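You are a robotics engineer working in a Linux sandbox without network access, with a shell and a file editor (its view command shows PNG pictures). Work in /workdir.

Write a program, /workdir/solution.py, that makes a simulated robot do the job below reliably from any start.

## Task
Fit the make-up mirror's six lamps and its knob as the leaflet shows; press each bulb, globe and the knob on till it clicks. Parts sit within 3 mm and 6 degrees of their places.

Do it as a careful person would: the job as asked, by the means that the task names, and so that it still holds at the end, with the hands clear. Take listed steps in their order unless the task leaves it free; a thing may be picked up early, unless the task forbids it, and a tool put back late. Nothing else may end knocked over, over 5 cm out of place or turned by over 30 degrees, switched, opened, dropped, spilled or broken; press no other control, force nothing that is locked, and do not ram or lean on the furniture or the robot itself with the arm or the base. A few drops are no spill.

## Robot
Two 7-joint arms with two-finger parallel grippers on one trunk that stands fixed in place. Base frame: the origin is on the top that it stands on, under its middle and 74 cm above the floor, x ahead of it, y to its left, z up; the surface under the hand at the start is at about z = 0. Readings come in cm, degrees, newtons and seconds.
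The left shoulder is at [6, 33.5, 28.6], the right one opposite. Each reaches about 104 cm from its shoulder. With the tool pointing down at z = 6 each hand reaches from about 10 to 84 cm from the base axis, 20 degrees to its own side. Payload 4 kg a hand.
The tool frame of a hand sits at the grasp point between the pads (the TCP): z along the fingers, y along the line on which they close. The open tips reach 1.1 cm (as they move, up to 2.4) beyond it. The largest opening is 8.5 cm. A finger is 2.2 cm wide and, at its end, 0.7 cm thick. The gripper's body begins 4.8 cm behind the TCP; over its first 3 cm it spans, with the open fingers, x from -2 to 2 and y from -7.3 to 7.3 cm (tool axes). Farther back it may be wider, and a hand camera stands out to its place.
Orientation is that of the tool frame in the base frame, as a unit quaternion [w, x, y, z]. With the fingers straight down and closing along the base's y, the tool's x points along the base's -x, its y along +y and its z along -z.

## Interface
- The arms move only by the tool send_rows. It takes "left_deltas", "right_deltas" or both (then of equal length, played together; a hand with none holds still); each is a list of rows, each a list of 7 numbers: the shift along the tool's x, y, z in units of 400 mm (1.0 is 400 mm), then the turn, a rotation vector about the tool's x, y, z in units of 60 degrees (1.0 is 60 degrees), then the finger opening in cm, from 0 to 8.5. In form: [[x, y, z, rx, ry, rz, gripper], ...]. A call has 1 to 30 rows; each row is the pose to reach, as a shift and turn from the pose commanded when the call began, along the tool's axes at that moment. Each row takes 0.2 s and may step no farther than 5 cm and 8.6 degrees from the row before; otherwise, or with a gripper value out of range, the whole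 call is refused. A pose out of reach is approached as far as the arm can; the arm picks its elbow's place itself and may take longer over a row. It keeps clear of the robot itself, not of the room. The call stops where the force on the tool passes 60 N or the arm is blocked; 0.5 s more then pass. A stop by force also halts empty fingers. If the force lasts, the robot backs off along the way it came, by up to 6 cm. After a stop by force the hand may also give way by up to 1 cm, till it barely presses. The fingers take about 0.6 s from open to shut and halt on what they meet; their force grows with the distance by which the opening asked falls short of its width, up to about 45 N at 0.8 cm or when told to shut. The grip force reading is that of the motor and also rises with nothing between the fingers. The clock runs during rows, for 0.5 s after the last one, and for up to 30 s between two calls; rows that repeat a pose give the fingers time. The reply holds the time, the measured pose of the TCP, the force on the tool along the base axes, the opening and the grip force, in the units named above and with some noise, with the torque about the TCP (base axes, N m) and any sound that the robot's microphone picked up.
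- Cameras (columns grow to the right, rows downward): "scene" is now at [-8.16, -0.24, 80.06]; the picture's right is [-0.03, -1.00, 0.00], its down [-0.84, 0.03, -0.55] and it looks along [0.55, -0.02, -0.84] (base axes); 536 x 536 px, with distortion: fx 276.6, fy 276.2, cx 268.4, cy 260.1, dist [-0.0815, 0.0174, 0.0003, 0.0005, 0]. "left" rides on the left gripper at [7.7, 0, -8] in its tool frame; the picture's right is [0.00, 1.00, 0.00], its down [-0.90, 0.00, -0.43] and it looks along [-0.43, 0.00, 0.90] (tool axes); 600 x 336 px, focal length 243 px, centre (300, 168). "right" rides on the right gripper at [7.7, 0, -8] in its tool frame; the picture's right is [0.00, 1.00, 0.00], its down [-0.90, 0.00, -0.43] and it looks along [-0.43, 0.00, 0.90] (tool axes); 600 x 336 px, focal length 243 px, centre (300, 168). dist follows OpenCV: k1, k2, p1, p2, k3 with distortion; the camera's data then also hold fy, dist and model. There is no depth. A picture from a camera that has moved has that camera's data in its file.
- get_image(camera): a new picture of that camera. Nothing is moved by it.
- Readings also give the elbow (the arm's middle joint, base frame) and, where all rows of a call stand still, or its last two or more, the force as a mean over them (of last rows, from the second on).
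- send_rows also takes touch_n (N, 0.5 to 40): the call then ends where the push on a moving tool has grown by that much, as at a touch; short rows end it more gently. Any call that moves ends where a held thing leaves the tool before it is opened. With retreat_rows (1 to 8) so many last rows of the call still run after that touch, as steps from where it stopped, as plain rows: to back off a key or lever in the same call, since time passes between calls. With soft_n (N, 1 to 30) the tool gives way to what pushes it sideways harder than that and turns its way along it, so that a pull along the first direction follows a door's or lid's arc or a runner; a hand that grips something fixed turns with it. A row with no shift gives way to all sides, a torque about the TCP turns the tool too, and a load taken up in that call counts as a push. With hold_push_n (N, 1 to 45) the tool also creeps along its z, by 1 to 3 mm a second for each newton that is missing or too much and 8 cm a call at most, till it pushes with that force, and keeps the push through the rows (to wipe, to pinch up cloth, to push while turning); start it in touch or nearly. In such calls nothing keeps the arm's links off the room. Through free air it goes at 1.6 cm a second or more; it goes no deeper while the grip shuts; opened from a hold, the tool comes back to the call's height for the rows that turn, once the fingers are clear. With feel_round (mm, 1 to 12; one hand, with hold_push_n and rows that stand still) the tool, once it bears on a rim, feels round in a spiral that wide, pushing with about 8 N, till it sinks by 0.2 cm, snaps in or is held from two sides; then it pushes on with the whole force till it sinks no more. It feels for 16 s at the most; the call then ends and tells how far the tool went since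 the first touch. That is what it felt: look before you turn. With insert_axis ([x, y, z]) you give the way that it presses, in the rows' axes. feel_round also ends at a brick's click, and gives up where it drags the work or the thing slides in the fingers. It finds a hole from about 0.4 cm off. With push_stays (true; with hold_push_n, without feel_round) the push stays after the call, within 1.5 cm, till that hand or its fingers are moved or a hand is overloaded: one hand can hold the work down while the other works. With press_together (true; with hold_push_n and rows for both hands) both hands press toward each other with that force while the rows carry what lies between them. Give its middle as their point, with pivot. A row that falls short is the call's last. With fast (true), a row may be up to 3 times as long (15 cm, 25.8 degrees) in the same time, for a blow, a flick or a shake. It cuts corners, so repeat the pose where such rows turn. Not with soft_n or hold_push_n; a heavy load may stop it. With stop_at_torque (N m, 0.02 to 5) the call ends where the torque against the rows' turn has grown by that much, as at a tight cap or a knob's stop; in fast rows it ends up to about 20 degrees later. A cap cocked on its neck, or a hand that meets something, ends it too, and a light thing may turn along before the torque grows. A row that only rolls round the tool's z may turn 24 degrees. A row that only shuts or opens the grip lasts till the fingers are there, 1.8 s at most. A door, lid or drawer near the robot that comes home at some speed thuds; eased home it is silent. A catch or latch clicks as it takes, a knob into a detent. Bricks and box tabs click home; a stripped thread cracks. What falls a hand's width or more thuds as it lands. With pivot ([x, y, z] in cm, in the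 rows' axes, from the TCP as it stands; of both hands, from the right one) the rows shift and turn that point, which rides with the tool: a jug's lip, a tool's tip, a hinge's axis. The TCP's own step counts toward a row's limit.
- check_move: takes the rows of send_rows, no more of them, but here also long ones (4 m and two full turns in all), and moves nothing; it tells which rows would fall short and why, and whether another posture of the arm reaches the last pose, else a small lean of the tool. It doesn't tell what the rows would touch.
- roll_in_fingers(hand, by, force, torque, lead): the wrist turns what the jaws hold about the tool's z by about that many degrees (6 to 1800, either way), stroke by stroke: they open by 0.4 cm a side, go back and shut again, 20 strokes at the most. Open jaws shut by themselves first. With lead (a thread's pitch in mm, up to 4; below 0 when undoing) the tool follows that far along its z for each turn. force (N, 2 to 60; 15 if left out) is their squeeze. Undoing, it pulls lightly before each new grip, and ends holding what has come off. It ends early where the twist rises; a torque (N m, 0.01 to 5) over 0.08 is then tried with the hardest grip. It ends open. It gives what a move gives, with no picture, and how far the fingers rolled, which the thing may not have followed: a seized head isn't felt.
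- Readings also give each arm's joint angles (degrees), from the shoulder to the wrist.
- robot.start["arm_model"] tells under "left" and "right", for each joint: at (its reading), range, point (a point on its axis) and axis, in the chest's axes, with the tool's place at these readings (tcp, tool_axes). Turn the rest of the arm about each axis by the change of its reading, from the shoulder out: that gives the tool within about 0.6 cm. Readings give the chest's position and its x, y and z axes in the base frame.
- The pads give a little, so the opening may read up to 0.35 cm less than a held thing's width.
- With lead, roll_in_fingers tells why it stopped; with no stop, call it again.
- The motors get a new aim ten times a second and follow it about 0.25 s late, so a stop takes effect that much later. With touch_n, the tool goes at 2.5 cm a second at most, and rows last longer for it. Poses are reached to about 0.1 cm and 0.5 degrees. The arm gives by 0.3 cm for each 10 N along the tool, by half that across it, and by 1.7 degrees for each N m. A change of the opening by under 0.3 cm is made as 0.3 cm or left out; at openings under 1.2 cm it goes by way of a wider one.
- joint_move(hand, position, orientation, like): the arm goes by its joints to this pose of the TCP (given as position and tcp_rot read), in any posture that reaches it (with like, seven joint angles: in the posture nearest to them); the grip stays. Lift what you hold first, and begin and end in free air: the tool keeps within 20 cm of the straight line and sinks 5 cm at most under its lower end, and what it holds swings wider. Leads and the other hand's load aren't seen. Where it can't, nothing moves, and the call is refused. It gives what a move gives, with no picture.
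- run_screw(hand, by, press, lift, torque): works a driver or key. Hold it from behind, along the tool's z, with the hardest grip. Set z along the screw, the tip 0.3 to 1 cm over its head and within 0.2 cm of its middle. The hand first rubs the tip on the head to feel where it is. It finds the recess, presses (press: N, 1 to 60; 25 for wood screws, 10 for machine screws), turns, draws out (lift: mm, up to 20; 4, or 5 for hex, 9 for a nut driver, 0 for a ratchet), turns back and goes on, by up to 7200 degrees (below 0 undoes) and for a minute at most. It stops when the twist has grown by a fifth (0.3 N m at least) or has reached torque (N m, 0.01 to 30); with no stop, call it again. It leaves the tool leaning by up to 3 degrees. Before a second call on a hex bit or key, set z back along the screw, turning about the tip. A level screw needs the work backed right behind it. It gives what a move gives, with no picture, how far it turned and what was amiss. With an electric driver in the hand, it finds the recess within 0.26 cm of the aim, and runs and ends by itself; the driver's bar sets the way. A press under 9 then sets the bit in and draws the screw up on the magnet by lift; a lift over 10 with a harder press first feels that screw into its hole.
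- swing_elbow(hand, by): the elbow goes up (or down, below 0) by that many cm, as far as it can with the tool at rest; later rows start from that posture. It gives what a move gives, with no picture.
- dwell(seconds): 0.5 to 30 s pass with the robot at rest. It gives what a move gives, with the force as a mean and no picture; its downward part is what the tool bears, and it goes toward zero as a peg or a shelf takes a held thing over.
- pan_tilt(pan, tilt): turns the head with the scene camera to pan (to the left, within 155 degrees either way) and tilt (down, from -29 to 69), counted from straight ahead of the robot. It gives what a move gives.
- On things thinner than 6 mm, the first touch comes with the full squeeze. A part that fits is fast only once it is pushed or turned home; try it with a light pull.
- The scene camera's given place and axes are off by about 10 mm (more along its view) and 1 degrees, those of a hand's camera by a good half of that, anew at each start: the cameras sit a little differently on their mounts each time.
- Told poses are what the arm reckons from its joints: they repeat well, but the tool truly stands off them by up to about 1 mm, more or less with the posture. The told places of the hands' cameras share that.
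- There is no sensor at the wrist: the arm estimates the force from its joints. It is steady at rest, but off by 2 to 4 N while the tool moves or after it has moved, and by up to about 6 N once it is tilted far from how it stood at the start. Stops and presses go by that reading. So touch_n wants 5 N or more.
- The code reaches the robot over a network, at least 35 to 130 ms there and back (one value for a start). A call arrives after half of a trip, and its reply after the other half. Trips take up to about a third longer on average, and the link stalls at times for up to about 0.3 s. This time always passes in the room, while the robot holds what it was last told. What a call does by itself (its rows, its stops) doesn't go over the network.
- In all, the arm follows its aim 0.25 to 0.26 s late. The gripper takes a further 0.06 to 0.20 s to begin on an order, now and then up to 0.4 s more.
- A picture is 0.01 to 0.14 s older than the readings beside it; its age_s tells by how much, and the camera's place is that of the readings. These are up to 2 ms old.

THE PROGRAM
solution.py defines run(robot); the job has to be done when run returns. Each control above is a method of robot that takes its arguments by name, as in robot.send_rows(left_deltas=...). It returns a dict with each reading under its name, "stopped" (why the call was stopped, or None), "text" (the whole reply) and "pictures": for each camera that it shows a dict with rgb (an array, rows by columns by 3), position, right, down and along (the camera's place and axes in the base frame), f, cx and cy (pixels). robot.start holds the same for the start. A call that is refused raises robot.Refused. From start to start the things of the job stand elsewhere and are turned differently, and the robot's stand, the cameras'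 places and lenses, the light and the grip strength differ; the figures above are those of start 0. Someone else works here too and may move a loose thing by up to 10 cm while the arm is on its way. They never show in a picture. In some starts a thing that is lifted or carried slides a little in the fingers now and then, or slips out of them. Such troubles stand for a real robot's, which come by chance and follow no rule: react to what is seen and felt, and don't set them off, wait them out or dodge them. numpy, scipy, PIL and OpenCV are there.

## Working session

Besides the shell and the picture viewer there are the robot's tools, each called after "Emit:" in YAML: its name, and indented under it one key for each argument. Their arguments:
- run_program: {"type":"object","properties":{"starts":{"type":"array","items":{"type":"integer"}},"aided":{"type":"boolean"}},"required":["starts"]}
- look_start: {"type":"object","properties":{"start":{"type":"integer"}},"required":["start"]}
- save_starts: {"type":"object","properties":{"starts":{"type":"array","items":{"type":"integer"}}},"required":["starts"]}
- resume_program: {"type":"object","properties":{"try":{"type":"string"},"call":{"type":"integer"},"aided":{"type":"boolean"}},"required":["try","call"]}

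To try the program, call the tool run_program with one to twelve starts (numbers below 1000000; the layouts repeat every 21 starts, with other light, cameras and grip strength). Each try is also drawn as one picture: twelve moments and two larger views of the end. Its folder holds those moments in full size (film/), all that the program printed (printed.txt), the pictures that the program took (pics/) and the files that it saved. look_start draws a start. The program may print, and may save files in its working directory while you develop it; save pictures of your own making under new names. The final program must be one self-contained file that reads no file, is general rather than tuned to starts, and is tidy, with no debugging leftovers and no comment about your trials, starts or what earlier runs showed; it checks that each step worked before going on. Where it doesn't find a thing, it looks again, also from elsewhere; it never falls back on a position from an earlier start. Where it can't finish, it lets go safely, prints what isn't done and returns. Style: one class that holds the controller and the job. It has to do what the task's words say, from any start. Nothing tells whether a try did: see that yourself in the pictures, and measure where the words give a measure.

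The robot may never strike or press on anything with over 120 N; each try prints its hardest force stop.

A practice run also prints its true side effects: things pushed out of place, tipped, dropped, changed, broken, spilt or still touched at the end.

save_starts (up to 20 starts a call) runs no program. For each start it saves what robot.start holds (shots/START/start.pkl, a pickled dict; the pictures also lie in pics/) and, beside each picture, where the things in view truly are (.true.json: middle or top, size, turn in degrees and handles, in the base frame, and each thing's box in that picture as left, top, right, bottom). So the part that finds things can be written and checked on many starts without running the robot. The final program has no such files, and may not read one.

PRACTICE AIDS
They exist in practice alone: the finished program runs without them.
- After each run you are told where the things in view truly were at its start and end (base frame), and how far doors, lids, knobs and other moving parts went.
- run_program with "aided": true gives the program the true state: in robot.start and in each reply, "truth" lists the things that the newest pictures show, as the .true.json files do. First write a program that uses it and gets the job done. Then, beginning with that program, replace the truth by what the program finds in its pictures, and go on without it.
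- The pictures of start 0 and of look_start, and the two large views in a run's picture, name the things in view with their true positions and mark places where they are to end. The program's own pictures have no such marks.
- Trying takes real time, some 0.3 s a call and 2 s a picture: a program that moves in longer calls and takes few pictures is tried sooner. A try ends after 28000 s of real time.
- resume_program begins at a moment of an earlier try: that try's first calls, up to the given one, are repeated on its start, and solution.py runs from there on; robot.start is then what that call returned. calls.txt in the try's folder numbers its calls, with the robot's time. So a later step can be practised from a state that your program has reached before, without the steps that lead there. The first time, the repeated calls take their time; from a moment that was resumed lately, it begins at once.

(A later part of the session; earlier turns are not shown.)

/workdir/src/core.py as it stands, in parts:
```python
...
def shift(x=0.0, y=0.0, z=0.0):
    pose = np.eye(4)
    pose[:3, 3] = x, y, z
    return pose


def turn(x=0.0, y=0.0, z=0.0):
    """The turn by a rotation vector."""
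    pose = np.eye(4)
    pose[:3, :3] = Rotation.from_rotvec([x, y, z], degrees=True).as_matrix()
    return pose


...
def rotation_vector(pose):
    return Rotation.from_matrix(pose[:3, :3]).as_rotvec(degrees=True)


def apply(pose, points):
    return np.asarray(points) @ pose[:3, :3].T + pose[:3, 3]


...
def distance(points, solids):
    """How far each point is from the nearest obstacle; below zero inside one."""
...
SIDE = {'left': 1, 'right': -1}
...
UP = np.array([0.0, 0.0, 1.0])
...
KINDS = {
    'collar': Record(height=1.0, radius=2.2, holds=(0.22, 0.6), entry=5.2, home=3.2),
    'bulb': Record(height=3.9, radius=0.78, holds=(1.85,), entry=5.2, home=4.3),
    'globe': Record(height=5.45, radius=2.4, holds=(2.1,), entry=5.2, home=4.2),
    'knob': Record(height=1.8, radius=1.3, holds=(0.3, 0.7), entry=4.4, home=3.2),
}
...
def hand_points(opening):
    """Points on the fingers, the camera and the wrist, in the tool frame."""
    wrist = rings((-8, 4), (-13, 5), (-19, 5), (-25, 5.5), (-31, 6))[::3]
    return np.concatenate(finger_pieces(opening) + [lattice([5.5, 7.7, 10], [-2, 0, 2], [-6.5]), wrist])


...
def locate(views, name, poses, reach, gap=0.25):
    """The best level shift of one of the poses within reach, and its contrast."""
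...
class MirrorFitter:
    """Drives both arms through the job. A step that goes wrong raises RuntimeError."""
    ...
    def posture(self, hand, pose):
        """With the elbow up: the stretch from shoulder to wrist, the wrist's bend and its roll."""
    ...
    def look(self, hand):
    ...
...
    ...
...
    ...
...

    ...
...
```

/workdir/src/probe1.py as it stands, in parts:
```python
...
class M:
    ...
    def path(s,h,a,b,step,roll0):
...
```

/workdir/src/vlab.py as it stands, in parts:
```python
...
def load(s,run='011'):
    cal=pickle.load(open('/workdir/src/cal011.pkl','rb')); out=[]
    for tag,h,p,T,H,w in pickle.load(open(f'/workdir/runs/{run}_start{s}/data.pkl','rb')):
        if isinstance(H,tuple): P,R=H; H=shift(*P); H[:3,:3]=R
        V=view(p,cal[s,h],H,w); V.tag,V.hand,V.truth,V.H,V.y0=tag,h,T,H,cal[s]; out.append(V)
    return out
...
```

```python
        for x, y, yaw in ((44, 0, 180), (46, 8, 90), (46, 2, 270), (50, 14, 180)):
            self.travel(hand, downward(x, y * SIDE[hand], 28, yaw * SIDE[hand]) @ turn(y=10))
            views.append(self.look(hand))
            pose, _ = locate(views, 'mirror', [shift(47) @ turn(z=angle) for angle in (-12, 0, 12)], 18, gap=1.5)
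            pose, score = locate(views, 'mirror', [pose], 3, gap=1.5)
            if score > 0.6:
                self.mirror = pose
                return
        raise RuntimeError('the mirror was not found')

    def calibrate(self, hand):
        """Finds how the camera sits on its mount, and the mirror's exact place, from the sockets' slots."""
        sightings = []
        places = ((0, 8, 22, 180), (0, 8, 14, 270), (-4, 14, 12, 180), (0, 17, 12, 90), (0, 14, 24, 90),
                  (0, 11, 12, 250), (4, 12, 13, 160), (0, 14, 14, 110))
        for count, place in enumerate(places, 1):
            view = self.look_from(hand, *place)
            pixels = find_slots(view)
            for socket in SOCKETS + UP * SOCKET_TOP:
                gaps = norm(on_level(view, pixels, SOCKET_TOP) - apply(self.mirror, socket), axis=1)
                if (gaps < 2.5).any():
                    sightings.append((view, socket, pixels[gaps.argmin()]))
            if count < 5:
                continue

            def poses(x):
                return shift(*x[:3]) @ turn(*x[3:6]), self.mirror @ shift(*x[6:8]) @ turn(z=x[8])

            def misses(x):
                mount, mirror = poses(x)
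                return np.concatenate([0.2 * x[:6]] + [project(view, apply(mirror, socket), view.told @ mount) - pixel
                                                       for view, socket, pixel in sightings])

            fit = least_squares(misses, np.zeros(9), loss='soft_l1', f_scale=0.4)
            fit = least_squares(misses, fit.x, loss='cauchy', f_scale=0.4)
            if (norm(fit.fun[6:].reshape(-1, 2), axis=1) < 0.8).sum() >= max(13, 0.7 * len(sightings)):
                self.mount[hand], self.mirror = poses(fit.x)
                return
        raise RuntimeError(f'the {hand} camera did not see the sockets well enough')

    def survey(self, hand, thorough=False):
        """Looks over the hand's side of the table and lists the loose parts on it anew."""
        self.park(OTHER[hand])
        side = SIDE[hand]
        places = [(-4, y, 24, 90, 10) for y in (27, 38, 49)]
        if thorough:
            places += [(x, y, 22, 180, 15) for x, y in ((4, 48), (-11, 48), (-11, 28), (4, 28))]
        views = [self.look_from(hand, *place) for place in places]
        if hand not in self.trays:
            views.append(self.look_from(hand, -8, 20, 24, 90, 10))
            tray, score = locate(views, 'tray', [self.mirror @ shift(y=32.5 * side)], 10, gap=1)
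            self.trays[hand] = locate(views, 'tray', [tray], 1)[0] if score > 0.5 else None
            corner, score = locate(views, 'leaflet corner', [self.mirror @ shift(-20, 17 * side)], 12, gap=0.8)
            self.leaflet[hand] = corner if score > 0.25 else None
        area = lattice(np.arange(-36, 20, 0.25), side * np.arange(18, 62, 0.25), [0]).reshape(224, 176, 3)
        self.parts = [part for part in self.parts if side * (part.pose - self.mirror)[1, 3] < 0]
        self.parts += self.search(views, apply(self.mirror, area))

    def search(self, views, area):
        """The loose parts that the views show in an area."""
        for view in views:
            hide(view, apply(self.mirror, lattice(range(-14, 15, 4), range(-18, 19, 4), [0, FRAME_TOP])))
            for kind in KINDS:
                for seat in self.fitted[kind]:
                    hide(view, apply(self.seat(kind, seat), envelope(kind)))
            for corner in self.leaflet.values():
                if corner is not None:
                    steps = np.concatenate([lattice([-x], [-5, 0, 5], [0, 1.37 * x]) for x in range(20)])
                    hide(view, apply(corner, steps))
        area[..., 2] = self.floor(area)
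        guesses = []
        for name in SPOTS:
            for spot in find_spots(views, name, area):
                poses = [shift(*spot)]
                if name == 'lying bulb':
                    poses = [shift(*spot + 0.8 * UP) @ turn(z=yaw) @ turn(y=90) @ shift(z=-2.8)
                             for yaw in range(0, 360, 15)]
                elif name == 'bulb':
                    tray = self.trays['left' if spot[1] > self.mirror[1, 3] else 'right']
                    poses = [shift(*spot + 0.1 * UP) @ turn(*rotation_vector(self.mirror if tray is None else tray))]
                guesses.append((name, *locate(views, name, poses, 0.5)))
        parts = []
        for name, pose, _ in sorted(guesses, key=lambda guess: -guess[2]):
            score = contrast(views, SHAPES[name], pose, np.zeros((1, 3)), 0.25)[0]
            kind = name.split()[-1]
            middle = apply(pose, UP * KINDS[kind].height / 2) * [1, 1, 0]
            if score > 0.55 and distance(middle, [part_solid(part.kind, part.pose) for part in parts]) > 0.3:
                parts.append(Record(kind=kind, name=name, pose=pose, score=score, tries=0))
                for view in views:
                    hide(view, apply(pose, envelope(kind)))
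        return parts

    def floor(self, points):
        """The height of the surface under the points."""
        height = np.zeros(np.shape(points)[:-1])
        tops = [(tray, 15, 10.5, TRAY_FLOOR) for tray in self.trays.values() if tray is not None]
        for pose, half_x, half_y, top in tops + [(self.mirror, 14, 18, FRAME_TOP)]:
            inside = (abs(apply(inv(pose), points)[..., :2]) < [half_x, half_y]).all(-1)
            height = np.where(inside, top, height)
        return height

    def seat(self, kind, seat):
        """The pose of a part that is fitted."""
        place = SPINDLE if kind == 'knob' else SOCKETS[seat]
        return self.mirror @ shift(*place + UP * KINDS[kind].home) @ turn(z=90)

    def obstacles(self, but=None):
        solids = [solid(self.mirror @ shift(z=FRAME_TOP - 0.4), 14, 18), solid(shift(z=-0.4), 200, 200)]
        solids += [solid(self.mirror @ shift(*socket + UP * SOCKET_TOP), radius=1.2) for socket in SOCKETS]
        solids += [solid(shift(*self.shoulder(hand) + 8 * UP), radius=7) for hand in SIDE]
        for hand, tray in self.trays.items():
            if tray is not None:
                solids += [solid(tray @ shift(14.75 * k, 0, TRAY_RIM), 0.3, 10.5) for k in (1, -1)]
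                solids += [solid(tray @ shift(0, 10.25 * k, TRAY_RIM), 15, 0.3) for k in (1, -1)]
                for x in (-10.5, -3, 4.5):
                    solids.append(solid(tray @ shift(x, -7.2 * SIDE[hand], 1.5), radius=1.1))
                    solids.append(solid(tray @ shift(x, 6.4 * SIDE[hand], 1.0), radius=0.85))
        for hand, corner in self.leaflet.items():
            if corner is not None:
                board = corner @ shift(-9.65, -6 * SIDE[hand], 13.25) @ turn(y=54) @ shift(z=0.5)
                solids.append(solid(board, 16.5, 11.5))
        solids += [part_solid(kind, self.seat(kind, seat)) for kind in KINDS for seat in self.fitted[kind]]
        return solids + [part_solid(part.kind, part.pose) for part in self.parts if part is not but]

    # ------------------------------------------------------------ taking and putting down

    def grasps(self, part, style):
        """Ways to take a part, as records of the tool's pose, the opening, the width and a cost."""
        spec, foot, found = KINDS[part.kind], part.pose[:3, 3], []

        def offer(point, yaw, pitch, lean, width, spare, cost):
            pose = downward(*point, yaw) @ turn(y=pitch) @ turn(x=lean)
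            low = 1.1 * abs(pose[2, 0]) + (width / 2 + spare + 0.75) * abs(pose[2, 1])
            pose = shift(z=max(0, self.floor(point) + 0.2 + low - point[2])) @ pose @ shift(z=-fingertip(width))
            found.append(Record(pose=pose, opening=width + 2 * spare, width=width,
                                cost=cost + 0.2 * np.hypot(pitch, lean) + 4 * (0.7 - spare)))

        if part.name == part.kind:
            blade = rotation_vector(part.pose)[2]
            for yaw, pitch, hold, spare in product(range(0, 360, 15), (0, -18, 18), spec.holds, (0.7, 0.35)):
                cost = 5 * (hold - spec.holds[0]) + 2 * (part.kind == 'bulb' and yaw % 180 != 90)
                offer(foot + UP * hold, blade + yaw, pitch, 0, 2 * spec.radius, spare, cost)
            return found
        heading, under = np.degrees(np.arctan2(part.pose[1, 2], part.pose[0, 2])), UP * spec.radius
        if style == 'blade':
            for hold, spare in product((0.35, 0.62), (0.7, 0.45)):
                point = apply(part.pose, UP * (BLADE_LENGTH - 1.25)) - under + UP * hold
                offer(point, heading, 0, 0, BLADE_THICKNESS, spare, hold)
            return found
        tilts = (0, -12, 12, -24, 24)
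        for yaw, pitch, lean, along, hold in product((0, 180), tilts, tilts, (1.4, 2.2, 3.0, 3.7), (0.2, 0.6)):
            point = apply(part.pose, UP * along) - under + UP * hold
            offer(point, heading + yaw, pitch, lean, 2 * spec.radius, 0.3, abs(along - 2.2) + 3 * hold)
        for yaw, pitch in product((90, 270), tilts):
            point = apply(part.pose, UP * spec.height / 2) - under + UP * 0.25
            offer(point, heading + yaw, pitch, 0, spec.height, 0.35, 5)
        return found

    def choose(self, hand, options, obstacles):
        """The option with the best mix of room for the hand, ease for the arm and its own cost."""
        now = self.posture(hand, self.aim[hand])[2]
        costs = np.array([option.cost + self.strain(hand, option.pose) + self.strain(hand, shift(z=7) @ option.pose)
                          + 0.004 * abs(self.posture(hand, option.pose)[2] - now) for option in options])
        options = [option for option, cost in zip(options, costs) if cost < np.inf]
        if not options:
            return None
        bodies = {(opening, width): np.r_[hand_points(opening), finger_pieces(width)[0], finger_pieces(width)[1]]
                  for opening, width in {(option.opening, option.width) for option in options}}
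        points = np.array([apply(option.pose, bodies[option.opening, option.width]) for option in options])
        room = distance(points, obstacles).min(1)
        costs = np.where(room > 0.05, costs[costs < np.inf] + 25 * np.clip(0.6 - room, 0, 1), np.inf)
        return options[costs.argmin()] if costs.min() < np.inf else None

    def plan_grasp(self, hand, part, style):
        options = self.grasps(part, style)
        for option in options:
            option.cost += 3 * min(part.tries, 1) * self.chance.random()
        return self.choose(hand, options, self.obstacles(but=part))

    def sight(self, hand, part):
        """Measures the part anew from where the hand stands. Tells by how much it is off."""
        view, top = self.look(hand), apply(part.pose, envelope(part.kind))[:, 2].max()
        for other in self.parts:
            points = apply(other.pose, envelope(other.kind))
            if points[:, 2].max() > top + 0.5:
                hide(view, points)
        pose, score = locate([view], part.name, [part.pose], 0.75)
        if score < 0.4:
            raise RuntimeError(f'the {part.kind} is not where it was')
        return pose

    def pick(self, hand, part, grasp):
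        """Takes a part, watching it all the way down."""
        part.tries += 1
        grip = inv(grasp.pose) @ part.pose
        self.travel(hand, grasp.pose, grasp.opening)
        part.pose = self.sight(hand, part)
        pose = part.pose @ inv(grip)
        over = apply(part.pose, envelope(part.kind))[:, 2].max() + 0.7 - apply(pose, UP * fingertip(grasp.width))[2]
        self.move(hand, self.raised(hand, pose))
        if self.feel(hand, shift(z=over) @ pose):
            raise RuntimeError(f'something is in the way of the {part.kind}')
        part.pose = self.sight(hand, part)
        pose = part.pose @ inv(grip)
        self.move(hand, shift(z=over) @ pose)
        if self.feel(hand, pose, step=0.35) and self.aim[hand][2, 3] > pose[2, 3] + 0.2:
            raise RuntimeError(f'the fingers did not get down beside the {part.kind}')
        if norm((self.sight(hand, part) - part.pose)[:2, 3]) > 0.5:
            raise RuntimeError(f'the {part.kind} has moved')
        self.parts.remove(part)
        self.grip(hand, max(0, grasp.width - 0.9))
        part.width, part.grip = self.width(hand), inv(self.tool(hand)) @ part.pose
        part.grip[1, 3] = grip[1, 3]
        if grasp.width == BLADE_THICKNESS and abs(part.width - BLADE_WIDTH) < 0.15:
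            part.grip = grip @ turn(z=90)
        elif abs(part.width - grasp.width + 0.03) > 0.25:
            self.grip(hand, grasp.opening)
            raise RuntimeError(f'the fingers did not close properly on the {part.kind}')
        self.held[hand] = part
        self.move(hand, self.raised(hand, self.aim[hand]))

    def place_for(self, hand, poses):
        """The best tool pose that brings the held part to one of the poses."""
        part = self.held[hand]
        options = [Record(pose=pose @ inv(part.grip), opening=part.width + 1.3, width=part.width, cost=0)
                   for pose in poses]
        best = self.choose(hand, options, self.obstacles())
        if best is None:
            raise RuntimeError(f'the {hand} hand cannot put the {part.kind} there')
        return best.pose

    def set_down(self, hand, within=()):
        """Puts the held part on a free spot that the named hands reach too; a bulb is laid down."""
        part = self.held[hand]
        spots = apply(self.mirror, lattice(range(-12, 13), [*range(-50, -21), *range(22, 51)], [0]))
        spots[:, 2] = self.floor(spots)
        room = distance(spots + 0.3 * UP, self.obstacles()[:1] + self.obstacles()[2:])
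        strain = [sum(self.strain(arm, downward(*spot + 12 * UP, 180)) for arm in {hand, *within}) for spot in spots]
        away = norm(spots - self.aim[hand][:3, 3], axis=1)
        spot = spots[np.argmin(3 * np.clip(5.5 - room, 0, None) + strain + 0.03 * away)]
        if part.kind != 'bulb':
            lie = np.eye(4)
        elif abs(part.grip[2, 2]) > 0.7:
            lie = shift(z=0.45) @ turn(x=40)
        else:
            lie = shift(z=0.8) @ turn(y=90) @ shift(z=-2)
            lie = max((lie @ turn(z=roll) for roll in (0, 90, 180, 270)), key=lambda p: -(p @ inv(part.grip))[2, 2])
        pose = self.place_for(hand, [shift(*spot) @ turn(z=yaw) @ lie for yaw in range(60, 121, 15)]
                              + [shift(*spot) @ turn(z=-yaw) @ lie for yaw in range(60, 121, 15)])
        self.travel(hand, pose)
        self.feel(hand, shift(z=0.8) @ pose)
        self.feel(hand, shift(z=-0.1) @ pose, step=0.15, touch=5)
        self.let_go(hand)
        self.move(hand, self.raised(hand, self.aim[hand]))

    def hand_over(self, giver):
        """Passes a bulb that is pinched by its blade to the other hand, which takes it end on."""
        taker, part, side = OTHER[giver], self.held[giver], SIDE[giver]
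        meeting = shift(44, self.mirror[1, 3] + 30 * side, 17) @ turn(x=45 * side) @ turn(z=-90 * side)
        bulb = max((meeting @ turn(z=roll) for roll in (0, 90, 180, 270)),
                   key=lambda pose: (pose @ inv(part.grip))[:3, 2] @ meeting[:3, 0])
        self.travel(giver, bulb @ inv(part.grip))
        depth = KINDS['bulb'].holds[0] + fingertip(1.5)
        take = min((meeting @ downward(0, 0, depth, yaw) for yaw in (90, -90)),
                   key=lambda pose: abs(self.posture(taker, pose)[2]))
        self.travel(taker, take @ shift(z=-10), 3.0)
        self.move(taker, take @ shift(z=-3.5))
        if self.feel(taker, take):
            raise RuntimeError('the bulb was in the way of the taking hand')
        self.grip(taker, 0)
        if abs(self.width(taker) - 1.52) > 0.25:
            self.grip(taker, 3.0)
            self.move(taker, take @ shift(z=-10))
            raise RuntimeError('the taking hand missed the bulb')
        self.let_go(giver)
        part.width, part.grip = self.width(taker), inv(take) @ bulb
        self.held[taker] = part
        self.move(giver, self.aim[giver] @ shift(z=-7))
        self.park(giver)

    # ------------------------------------------------------------ fitting

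    def foot(self, hand):
        """The height of the held part's foot."""
        return (self.tool(hand) @ self.held[hand].grip)[2, 3]

    def seat_offset(self, hand, kind, seat):
        """How far the seat is seen from where it was thought to be, or None where it isn't seen."""
        view = self.look(hand)
        if kind in ('collar', 'bulb'):
            offsets = on_level(view, find_slots(view), SOCKET_TOP) - apply(self.mirror, SOCKETS[seat] + UP * SOCKET_TOP)
            offsets = offsets[norm(offsets, axis=1) < 0.9]
            return offsets[norm(offsets, axis=1).argmin()] if len(offsets) else None
        if kind == 'globe':
            pose, score = locate([view], 'bulb', [self.seat('bulb', seat)], 0.75)
            return (pose - self.seat('bulb', seat))[:3, 3] if score > 0.5 else None
        return np.zeros(3)

    def line_up(self, hand, kind, seat):
        """The tool pose that puts the held part home, from a fresh look at its seat."""
        for attempt in range(3):
            spins = (0, 180) if kind == 'bulb' else range(0, 360, 15)
            pose = self.place_for(hand, [self.seat(kind, seat) @ turn(z=spin) for spin in spins])
            self.travel(hand, shift(z=3 + attempt) @ pose @ shift(-3.5 - attempt))
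            offset = self.seat_offset(hand, kind, seat)
            if offset is not None:
                if norm(offset) > 0.25:
                    self.mirror = shift(*offset) @ self.mirror
                return shift(*offset) @ pose
            if attempt == 1:
                self.find_mirror(hand)
        raise RuntimeError(f'the seat of the {kind} was not seen')

    def insert(self, hand, kind, seat):
        """Lowers the held part into its seat, feeling for the way in where it meets the rim."""
        spec = KINDS[kind]
        inside, above = spec.entry - 0.45, shift(z=spec.entry - spec.home + 0.5)
        for attempt in range(2):
            home = self.line_up(hand, kind, seat)
            self.move(hand, self.raised(hand, home))
            self.feel(hand, above @ home)
            self.feel(hand, shift(z=-0.25) @ home, step=0.15, touch=6)
            if self.foot(hand) > inside and kind == 'bulb':
                self.roll_in(hand, inside)
            if self.foot(hand) > inside:
                self.send(hand, [self.aim[hand]] * 3, hold_push_n=10, feel_round=4 + 2 * attempt)
            if self.foot(hand) < inside:
                return
            self.move(hand, self.raised(hand, self.aim[hand]))
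        raise RuntimeError(f'the {kind} would not go in')

    def roll_in(self, hand, inside):
        """Turns a bulb that stands on its socket to and fro until its blade drops into the slot."""
        start = shift(z=-0.6) @ self.aim[hand]
        for angle in (*range(0, 31, 5), *range(25, -31, -5), *range(-25, 1, 5)):
            self.send(hand, [turn(*self.aim[hand][:3, 2] * 0) @ start @ turn(z=angle)])
            if self.foot(hand) < inside + 0.15:
                self.feel(hand, shift(z=-0.7) @ self.aim[hand], step=0.15, touch=6)
                return
        self.send(hand, [shift(z=0.6) @ start])

    def touch_top(self, hand, kind, place, opening):
        """Sets the fingertips on a part that sits in its seat. Tells how far it stands proud."""
        spec = KINDS[kind]
        pose = shift(*place[:2], spec.home + spec.height + fingertip(opening)) @ self.level(hand)
        self.move(hand, shift(z=max(0, pose[2, 3] + 1.8 - self.aim[hand][2, 3])) @ self.aim[hand], shift(z=1.8) @ pose)
        self.grip(hand, opening)
        if not self.feel(hand, shift(z=0.6) @ pose, touch=6) and not self.feel(hand, shift(z=-0.7) @ pose, 0.15, 5):
            raise RuntimeError(f'the {kind} is not in its seat')
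        return self.tool(hand)[2, 3] - pose[2, 3]

    def level(self, hand):
        """The hand's turn about the vertical, with the fingers straight down."""
        return downward(0, 0, 0, np.degrees(np.arctan2(-self.aim[hand][0, 1], self.aim[hand][1, 1])))

    def press(self, hand, limit):
        """Pushes straight down, harder step by step, until there is a click or the force is reached."""
        contact, rest, clicks = self.tool(hand), self.force(hand), self.clicks
        inward = unit((self.shoulder(hand) - contact[:3, 3])[:2])
        for _ in range(10):
            push = self.force(hand) - rest
            if self.clicks > clicks or push[2] > limit:
                break
            drift = (self.tool(hand) - contact)[:2, 3] - 0.015 * push[:2]
            if not self.send(hand, [shift(*0.1 * inward - 0.7 * drift, -0.45) @ self.aim[hand]] * 2):
                break
        sunk = contact[2, 3] - self.tool(hand)[2, 3]
        self.move(hand, shift(z=2) @ contact)
        return sunk

    def fit(self, hand, kind, seat):
        """Brings the held part into its seat and presses it home."""
        clicks = self.clicks
        self.insert(hand, kind, seat)
        place = (self.tool(hand) @ self.held[hand].grip)[:3, 3]
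        self.let_go(hand)
        for _ in range(3):
            if self.clicks > clicks and kind != 'collar':
                break
            proud = self.touch_top(hand, kind, place, 3.1 if kind == 'collar' else 0)
            if kind == 'collar' and proud < 0.3:
                break
            self.press(hand, 10 if kind == 'collar' or proud > 0.6 else 47)
        else:
            if self.clicks == clicks or kind == 'collar':
                self.parts.append(Record(kind=kind, name=kind, pose=self.seat(kind, seat), score=1, tries=0))
                raise RuntimeError(f'the {kind} did not go home')
        self.fitted[kind].add(seat)
        self.move(hand, self.raised(hand, self.aim[hand]))

    # ------------------------------------------------------------ the job

    def open_seats(self, kind):
        """The seats that are ready for such a part and still lack it."""
        ready = {'collar': range(6), 'bulb': self.fitted['collar'], 'globe': self.fitted['bulb'], 'knob': [0]}[kind]
        return [seat for seat in ready if seat not in self.fitted[kind]]

    def route(self, part, seat):
        """The cost of bringing a part to a seat, and the hand that should pick it up."""
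        def effort(hand, point):
            strain = self.strain(hand, downward(max(point[0], 38), point[1], 14, 180))
            return min(10 * strain, 500) + 0.2 * max(0, -SIDE[hand] * (point[1] - self.mirror[1, 3]))

        start, goal = part.pose[:3, 3], self.seat(part.kind, seat)[:3, 3]
        passed = part.name == 'lying bulb'
        return min((effort(hand, start) + effort(OTHER[hand] if passed else hand, goal), hand) for hand in SIDE)

    def next_move(self, kind):
        """Shares the parts out among the seats, and fits or frees the one that is most in need."""
        seats = self.open_seats(kind)
        parts = sorted((part for part in self.parts if part.kind == kind), key=lambda part: -part.score)[:len(seats)]
        routes = [[self.route(part, seat) for seat in seats] for part in parts]
        costs = [[cost + 0.002 * norm((part.pose - self.seat(kind, seat))[:2, 3]) ** 2
                  for seat, (cost, _) in zip(seats, row)] for part, row in zip(parts, routes)]
        pairs = [(parts[i], seats[j], *routes[i][j]) for i, j in zip(*linear_sum_assignment(costs))]
        pairs.sort(key=lambda pair: (pair[2] < 8, self.aim[pair[3]][2, 3] > 20, -abs(pair[2])))
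        for part, seat, cost, hand in pairs:
            grasp = self.plan_grasp(hand, part, 'blade') if cost < 500 else None
            if grasp:
                self.park(OTHER[hand])
                self.pick(hand, part, grasp)
                if part.name == 'lying bulb':
                    self.hand_over(hand)
                    hand = OTHER[hand]
                return self.fit(hand, kind, seat)
        part, _, cost, _ = pairs[0]
        hand = 'left' if part.pose[1, 3] > self.mirror[1, 3] else 'right'
        for thing in sorted(self.parts, key=lambda thing: norm((thing.pose - part.pose)[:3, 3]))[:4]:
            grasp = self.plan_grasp(hand, thing, 'body')
            if grasp:
                self.park(OTHER[hand])
                self.pick(hand, thing, grasp)
                self.set_down(hand, SIDE if cost >= 500 else ())
                return self.survey(hand)
        raise RuntimeError(f'there is no room to take the {kind}')

    def recover(self):
        """Puts down what the hands hold and lifts them clear."""
        for hand in sorted(SIDE, key=lambda hand: self.held[hand] is not None):
            try:
                if self.held[hand]:
                    self.set_down(hand)
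                self.park(hand)
            except (RuntimeError, self.robot.Refused) as trouble:
                print('while clearing the hands:', trouble)

    def fit_all(self, kind):
        stale, searches = [], 0
        for _ in range(len(self.open_seats(kind)) + 14):
            if not self.open_seats(kind):
                return
            try:
                while stale:
                    self.survey(stale.pop(), thorough=searches > 0)
                if any(part.kind == kind for part in self.parts):
                    self.next_move(kind)
                elif searches < 2:
                    stale, searches = list(SIDE), searches + 1
                else:
                    return
            except (RuntimeError, self.robot.Refused) as trouble:
                print('trying again:', trouble)
                self.recover()
                stale = list(SIDE)

    def run(self):
        try:
            for hand in ('right', 'left'):
                self.park(OTHER[hand])
                self.park(hand)
                if self.mirror is None:
                    self.find_mirror(hand)
                self.calibrate(hand)
                self.survey(hand)
            for kind in KINDS:
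                self.fit_all(kind)
        except (RuntimeError, self.robot.Refused) as trouble:
            print('giving up:', trouble)
        self.recover()
        missing = {kind: (1 if kind == 'knob' else 6) - len(self.fitted[kind]) for kind in KINDS}
        undone = ', '.join(f'{count} x {kind}' for kind, count in missing.items() if count)
        print(f'not fitted: {undone}' if undone else 'all six lamps and the knob are fitted')


def run(robot):
    MirrorFitter(robot).run()
```

```text
New file created successfully at /workdir/src/core.py
```

```bash
cd /workdir && cat > src/offl.py <<'E'
import sys,pickle,time; sys.path.insert(0,'/workdir/src')
from core import *
import core
np.set_printoptions(precision=2,suppress=True,linewidth=200)
class Fake:
    Refused=ValueError
    def __init__(s,st): s.start=st
    def get_image(s,camera): return {'pictures':{camera:s.pic}}
def mkview(m,h,p,H,w):
    if isinstance(H,tuple): P,R=H; H=shift(*P); H[:3,:3]=R
    q=Rotation.from_matrix(H[:3,:3]).as_quat()
    m.reading=dict(m.reading); m.reading[h+'_position']=H[:3,3]; m.reading[h+'_tcp_rot']=[q[3],*q[:3]]; m.reading[h+'_gripper_width']=w
    m.robot.pic=p; return m.look(h)
def desc(p):
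    c=apply(p.pose,UP*KINDS[p.kind].height/2)
    return '%s(%.1f,%.1f,%.1f)%.2f'%(p.name,*c,p.score)
E
cat > /tmp/t2.py <<'E'
import sys; sys.path.insert(0,'/workdir/src')
from offl import *
cal=pickle.load(open('src/cal011.pkl','rb'))
for s in (1,2,3,5,7):
    m=MirrorFitter(Fake(pickle.load(open(f'shots/{s}/start.pkl','rb'))))
    D=pickle.load(open(f'runs/011_start{s}/data.pkl','rb'))
    v=[mkview(m,h,p,H,w) for tag,h,p,T,H,w in D[1:2]]
    pose,_=locate(v,'mirror',[shift(47)@turn(z=a) for a in(-12,0,12)],18,gap=1.5); pose,sc=locate(v,'mirror',[pose],3,gap=1.5); print(s,'mirror',pose[:2,3],rotation_vector(pose),sc)
    m.mirror=shift(47,cal[s]); m.park=lambda h:None
    for hand in SIDE:
        m.mount[hand]=cal[s,hand]
        L=[e for e in D if e[1]==hand and e[0]=='survey']+[e for e in D if e[1]==hand and e[0]=='cal'][:1]
        it=iter(L); m.look_from=lambda h,*a:(lambda e:mkview(m,h,e[2],e[4],e[5]))(next(it))
        t=time.time(); m.survey(hand); print('  ',hand,'%.1fs'%(time.time()-t),'tray',m.trays[hand][:2,3],'leaf',m.leaflet[hand] is not None and (m.leaflet[hand][:2,3]+[0,5*SIDE[hand]],rotation_vector(m.leaflet[hand])[2].round(1)))
    print('  ',len(m.parts),' '.join(desc(p) for p in sorted(m.parts,key=lambda p:p.name)))
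    for p in m.parts:
        h='left' if p.pose[1,3]>cal[s] else 'right'
        if h=='right' and p.name!='lying bulb': continue
        keep=m.parts; m.parts=[q for q in keep if list(KINDS).index(q.kind)>=list(KINDS).index(p.kind)]
        t=time.time(); g=m.plan_grasp(h,p,'blade'); st=''
        if g is None: g=m.plan_grasp(h,p,'body'); st='BODY'
        if g: 
            room=distance(apply(g.pose,hand_points(g.opening)),m.obstacles(but=p)).min()
            if room<.55 or st or g.pose[2,2]>-.99: print('     ',desc(p),st,'room %.2f open %.1f z %.2f tilt %.0f'%(room,g.opening,g.pose[2,3],np.degrees(np.arccos(-g.pose[2,2]))),np.round(m.posture(h,g.pose)),'%.1fs'%(time.time()-t))
        else: print('     ',desc(p),'NONE')
        m.parts=keep
E
python3 /tmp/t2.py
```

```text
1 mirror [47.47 -5.65] [0.   0.   0.16] 0.7988816261291504
   left 1.3s tray [47.01 26.55] leaf (array([25.64, 23.63]), np.float64(1.7))
   right 1.0s tray [ 47.01 -38.48] leaf (array([ 27.1 , -18.71]), np.float64(3.8))
   18 bulb(36.5,-31.3,2.5)0.97 bulb(51.5,-31.3,2.5)0.96 bulb(44.0,-31.3,2.5)1.00 collar(42.5,24.6,1.0)0.87 collar(50.9,25.2,1.0)0.86 collar(44.0,33.1,1.0)0.83 collar(44.0,-37.5,1.0)0.96 collar(51.5,-37.5,1.0)0.95 collar(36.4,-37.5,1.0)0.61 globe(53.6,34.4,3.2)0.90 globe(36.1,41.3,2.7)0.89 globe(58.8,23.1,3.2)0.88 globe(43.9,-44.9,3.2)0.92 globe(51.4,-44.9,3.2)0.91 globe(36.4,-44.9,3.2)0.91 lying bulb(34.3,22.5,1.3)0.89 lying bulb(52.9,17.2,1.3)0.77 lying bulb(23.6,32.6,0.8)0.74
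      lying bulb(34.3,22.5,1.3)0.89  room 0.13 open 1.8 z 3.53 tilt 0 [  30.   14. -136.] 0.0s
      lying bulb(52.9,17.2,1.3)0.77  room 0.13 open 1.8 z 3.53 tilt nan [ 53.  43. -12.] 0.0s
      lying bulb(23.6,32.6,0.8)0.74 BODY room 0.64 open 2.2 z 3.15 tilt 24 [31. 35. 92.] 0.1s
2 mirror [46.96 -5.36] [ 0.    0.   -0.75] 0.8036923313412572
   left 1.3s tray [47.06 26.52] leaf (array([26.41, 18.28]), np.float64(1.2))
   right 1.2s tray [ 47.01 -38.5 ] leaf (array([ 27.69, -24.2 ]), np.float64(3.9))
   18 bulb(36.6,19.3,2.5)0.96 bulb(51.5,-31.3,2.5)0.96 bulb(44.0,-31.3,2.5)0.97 bulb(36.5,-31.3,2.5)0.91 collar(51.6,25.5,1.0)0.91 collar(44.1,25.5,1.0)0.89 collar(36.6,25.5,1.0)0.87 collar(44.0,-37.5,1.0)0.96 collar(51.5,-37.5,1.0)0.95 collar(36.5,-37.5,1.0)0.71 globe(39.7,34.6,3.2)0.92 globe(53.7,41.2,2.7)0.89 globe(51.5,32.9,3.2)0.92 globe(43.9,-44.9,3.2)0.93 globe(51.4,-44.9,3.2)0.92 globe(36.4,-44.9,3.2)0.90 lying bulb(55.1,20.5,1.3)0.86 lying bulb(60.7,34.7,1.3)0.76
      lying bulb(55.1,20.5,1.3)0.86  room 0.44 open 1.8 z 3.53 tilt 0 [52. 43. 68.] 0.0s
      lying bulb(60.7,34.7,1.3)0.76  room 0.13 open 1.8 z 3.53 tilt 0 [55. 47. 91.] 0.0s
3 mirror [46.63 -6.57] [ 0.    0.   -0.38] 0.9543176130814985
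   left 1.3s tray [46.99 26.49] leaf (array([27.  , 17.37]), np.float64(-3.3))
   right 1.1s tray [ 47.   -38.49] leaf (array([ 25.41, -25.08]), np.float64(-1.8))
   18 bulb(51.5,-31.3,2.5)1.00 bulb(44.0,-31.3,2.5)1.00 bulb(36.5,-31.3,2.5)0.95 collar(46.1,23.3,1.0)0.85 collar(39.5,41.3,0.5)0.82 collar(57.6,25.7,1.0)0.76 collar(51.5,-37.5,1.0)0.97 collar(44.0,-37.5,1.0)0.96 collar(36.5,-37.5,1.0)0.83 globe(43.9,32.9,3.2)0.91 globe(36.5,32.9,3.2)0.91 globe(47.9,40.8,2.7)0.86 globe(43.9,-44.9,3.2)0.93 globe(51.4,-44.9,3.2)0.92 globe(36.4,-44.9,3.2)0.92 lying bulb(42.9,17.1,1.3)0.90 lying bulb(59.1,19.1,1.3)0.81 lying bulb(20.8,21.6,0.8)0.69
      lying bulb(42.9,17.1,1.3)0.90  room 0.13 open 1.8 z 3.53 tilt 0 [ 39.  26. 157.] 0.0s
      lying bulb(59.1,19.1,1.3)0.81  room 0.13 open 1.8 z 3.53 tilt 0 [ 54.  45. 138.] 0.0s
      lying bulb(20.8,21.6,0.8)0.69 BODY room 0.64 open 2.2 z 3.15 tilt 24 [28. 30. 83.] 0.1s
5 mirror [47.05 -0.73] [0.  0.  0.4] 0.8330251693725585
   left 1.1s tray [46.9  31.53] leaf (array([24.84, 20.5 ]), np.float64(1.0))
   right 0.9s tray [ 46.91 -33.6 ] leaf (array([ 25.94, -22.14]), np.float64(2.0))
   19 bulb(36.4,-26.3,2.5)0.98 bulb(51.5,-26.5,2.5)0.99 bulb(43.9,-26.4,2.5)1.00 collar(43.9,30.5,1.0)0.89 collar(39.1,45.5,0.5)0.88 collar(57.5,29.0,1.0)0.73 collar(51.4,-32.7,1.0)0.96 collar(43.9,-32.6,1.0)0.95 collar(36.3,-32.5,1.0)0.65 globe(36.8,28.8,3.2)0.93 globe(36.4,37.9,3.2)0.91 globe(57.5,46.0,2.7)0.87 globe(43.7,-40.0,3.2)0.93 globe(51.2,-40.1,3.2)0.93 globe(36.2,-39.9,3.2)0.91 knob(49.9,44.3,0.9)0.84 lying bulb(48.2,24.4,1.3)0.87 lying bulb(52.1,26.4,1.3)0.84 lying bulb(22.1,32.6,0.8)0.80
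      lying bulb(48.2,24.4,1.3)0.87 BODY room 0.68 open 2.2 z 3.45 tilt 12 [39. 21. -6.] 0.2s
      lying bulb(52.1,26.4,1.3)0.84 BODY room 0.60 open 2.2 z 3.82 tilt 27 [53. 58. 77.] 0.2s
      lying bulb(22.1,32.6,0.8)0.80 BODY room 0.64 open 2.2 z 3.32 tilt 27 [ 31.  37. 118.] 0.1s
7 mirror [46.63 -5.44] [0.   0.   0.02] 0.8767045877747617
   left 1.2s tray [47.01 26.52] leaf (array([25.11, 17.84]), np.float64(-0.7))
   right 1.0s tray [ 47.68 -39.03] leaf (array([ 25.78, -24.53]), np.float64(3.1))
   18 bulb(36.5,19.3,2.5)0.94 bulb(52.2,-31.8,2.5)1.00 bulb(44.7,-31.8,2.5)1.00 collar(46.0,41.3,0.5)0.88 collar(38.6,40.6,0.5)0.89 collar(44.1,32.9,1.0)0.86 collar(44.7,-38.0,1.0)0.97 collar(52.1,-38.0,1.0)0.96 collar(37.1,-38.0,1.0)0.72 globe(36.5,32.9,3.2)0.89 globe(36.2,26.2,3.2)0.90 globe(56.6,41.1,2.7)0.82 globe(44.6,-45.4,3.2)0.92 globe(52.1,-45.4,3.2)0.91 globe(37.1,-45.4,3.2)0.91 lying bulb(47.4,19.9,1.3)0.85 lying bulb(60.3,30.8,1.3)0.75 lying bulb(29.2,-45.2,0.8)0.67
      lying bulb(47.4,19.9,1.3)0.85 BODY room 0.80 open 2.2 z 3.14 tilt 0 [ 44.  32. 131.] 0.2s
      lying bulb(60.3,30.8,1.3)0.75  room 0.13 open 1.8 z 3.53 tilt 0 [ 56.  48. -64.] 0.0s
      lying bulb(29.2,-45.2,0.8)0.67 BODY room 0.65 open 2.2 z 2.95 tilt 12 [ 32.  26. -73.] 0.2s/tmp/t2.py:24: RuntimeWarning: invalid value encountered in arccos
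  if room<.55 or st or g.pose[2,2]>-.99: print('     ',desc(p),st,'room %.2f open %.1f z %.2f tilt %.0f'%(room,g.opening,g.pose[2,3],np.degrees(np.arccos(-g.pose[2,2]))),np.round(m.posture(h,g.pose)),'%.1fs'%(time.time()-t))
```

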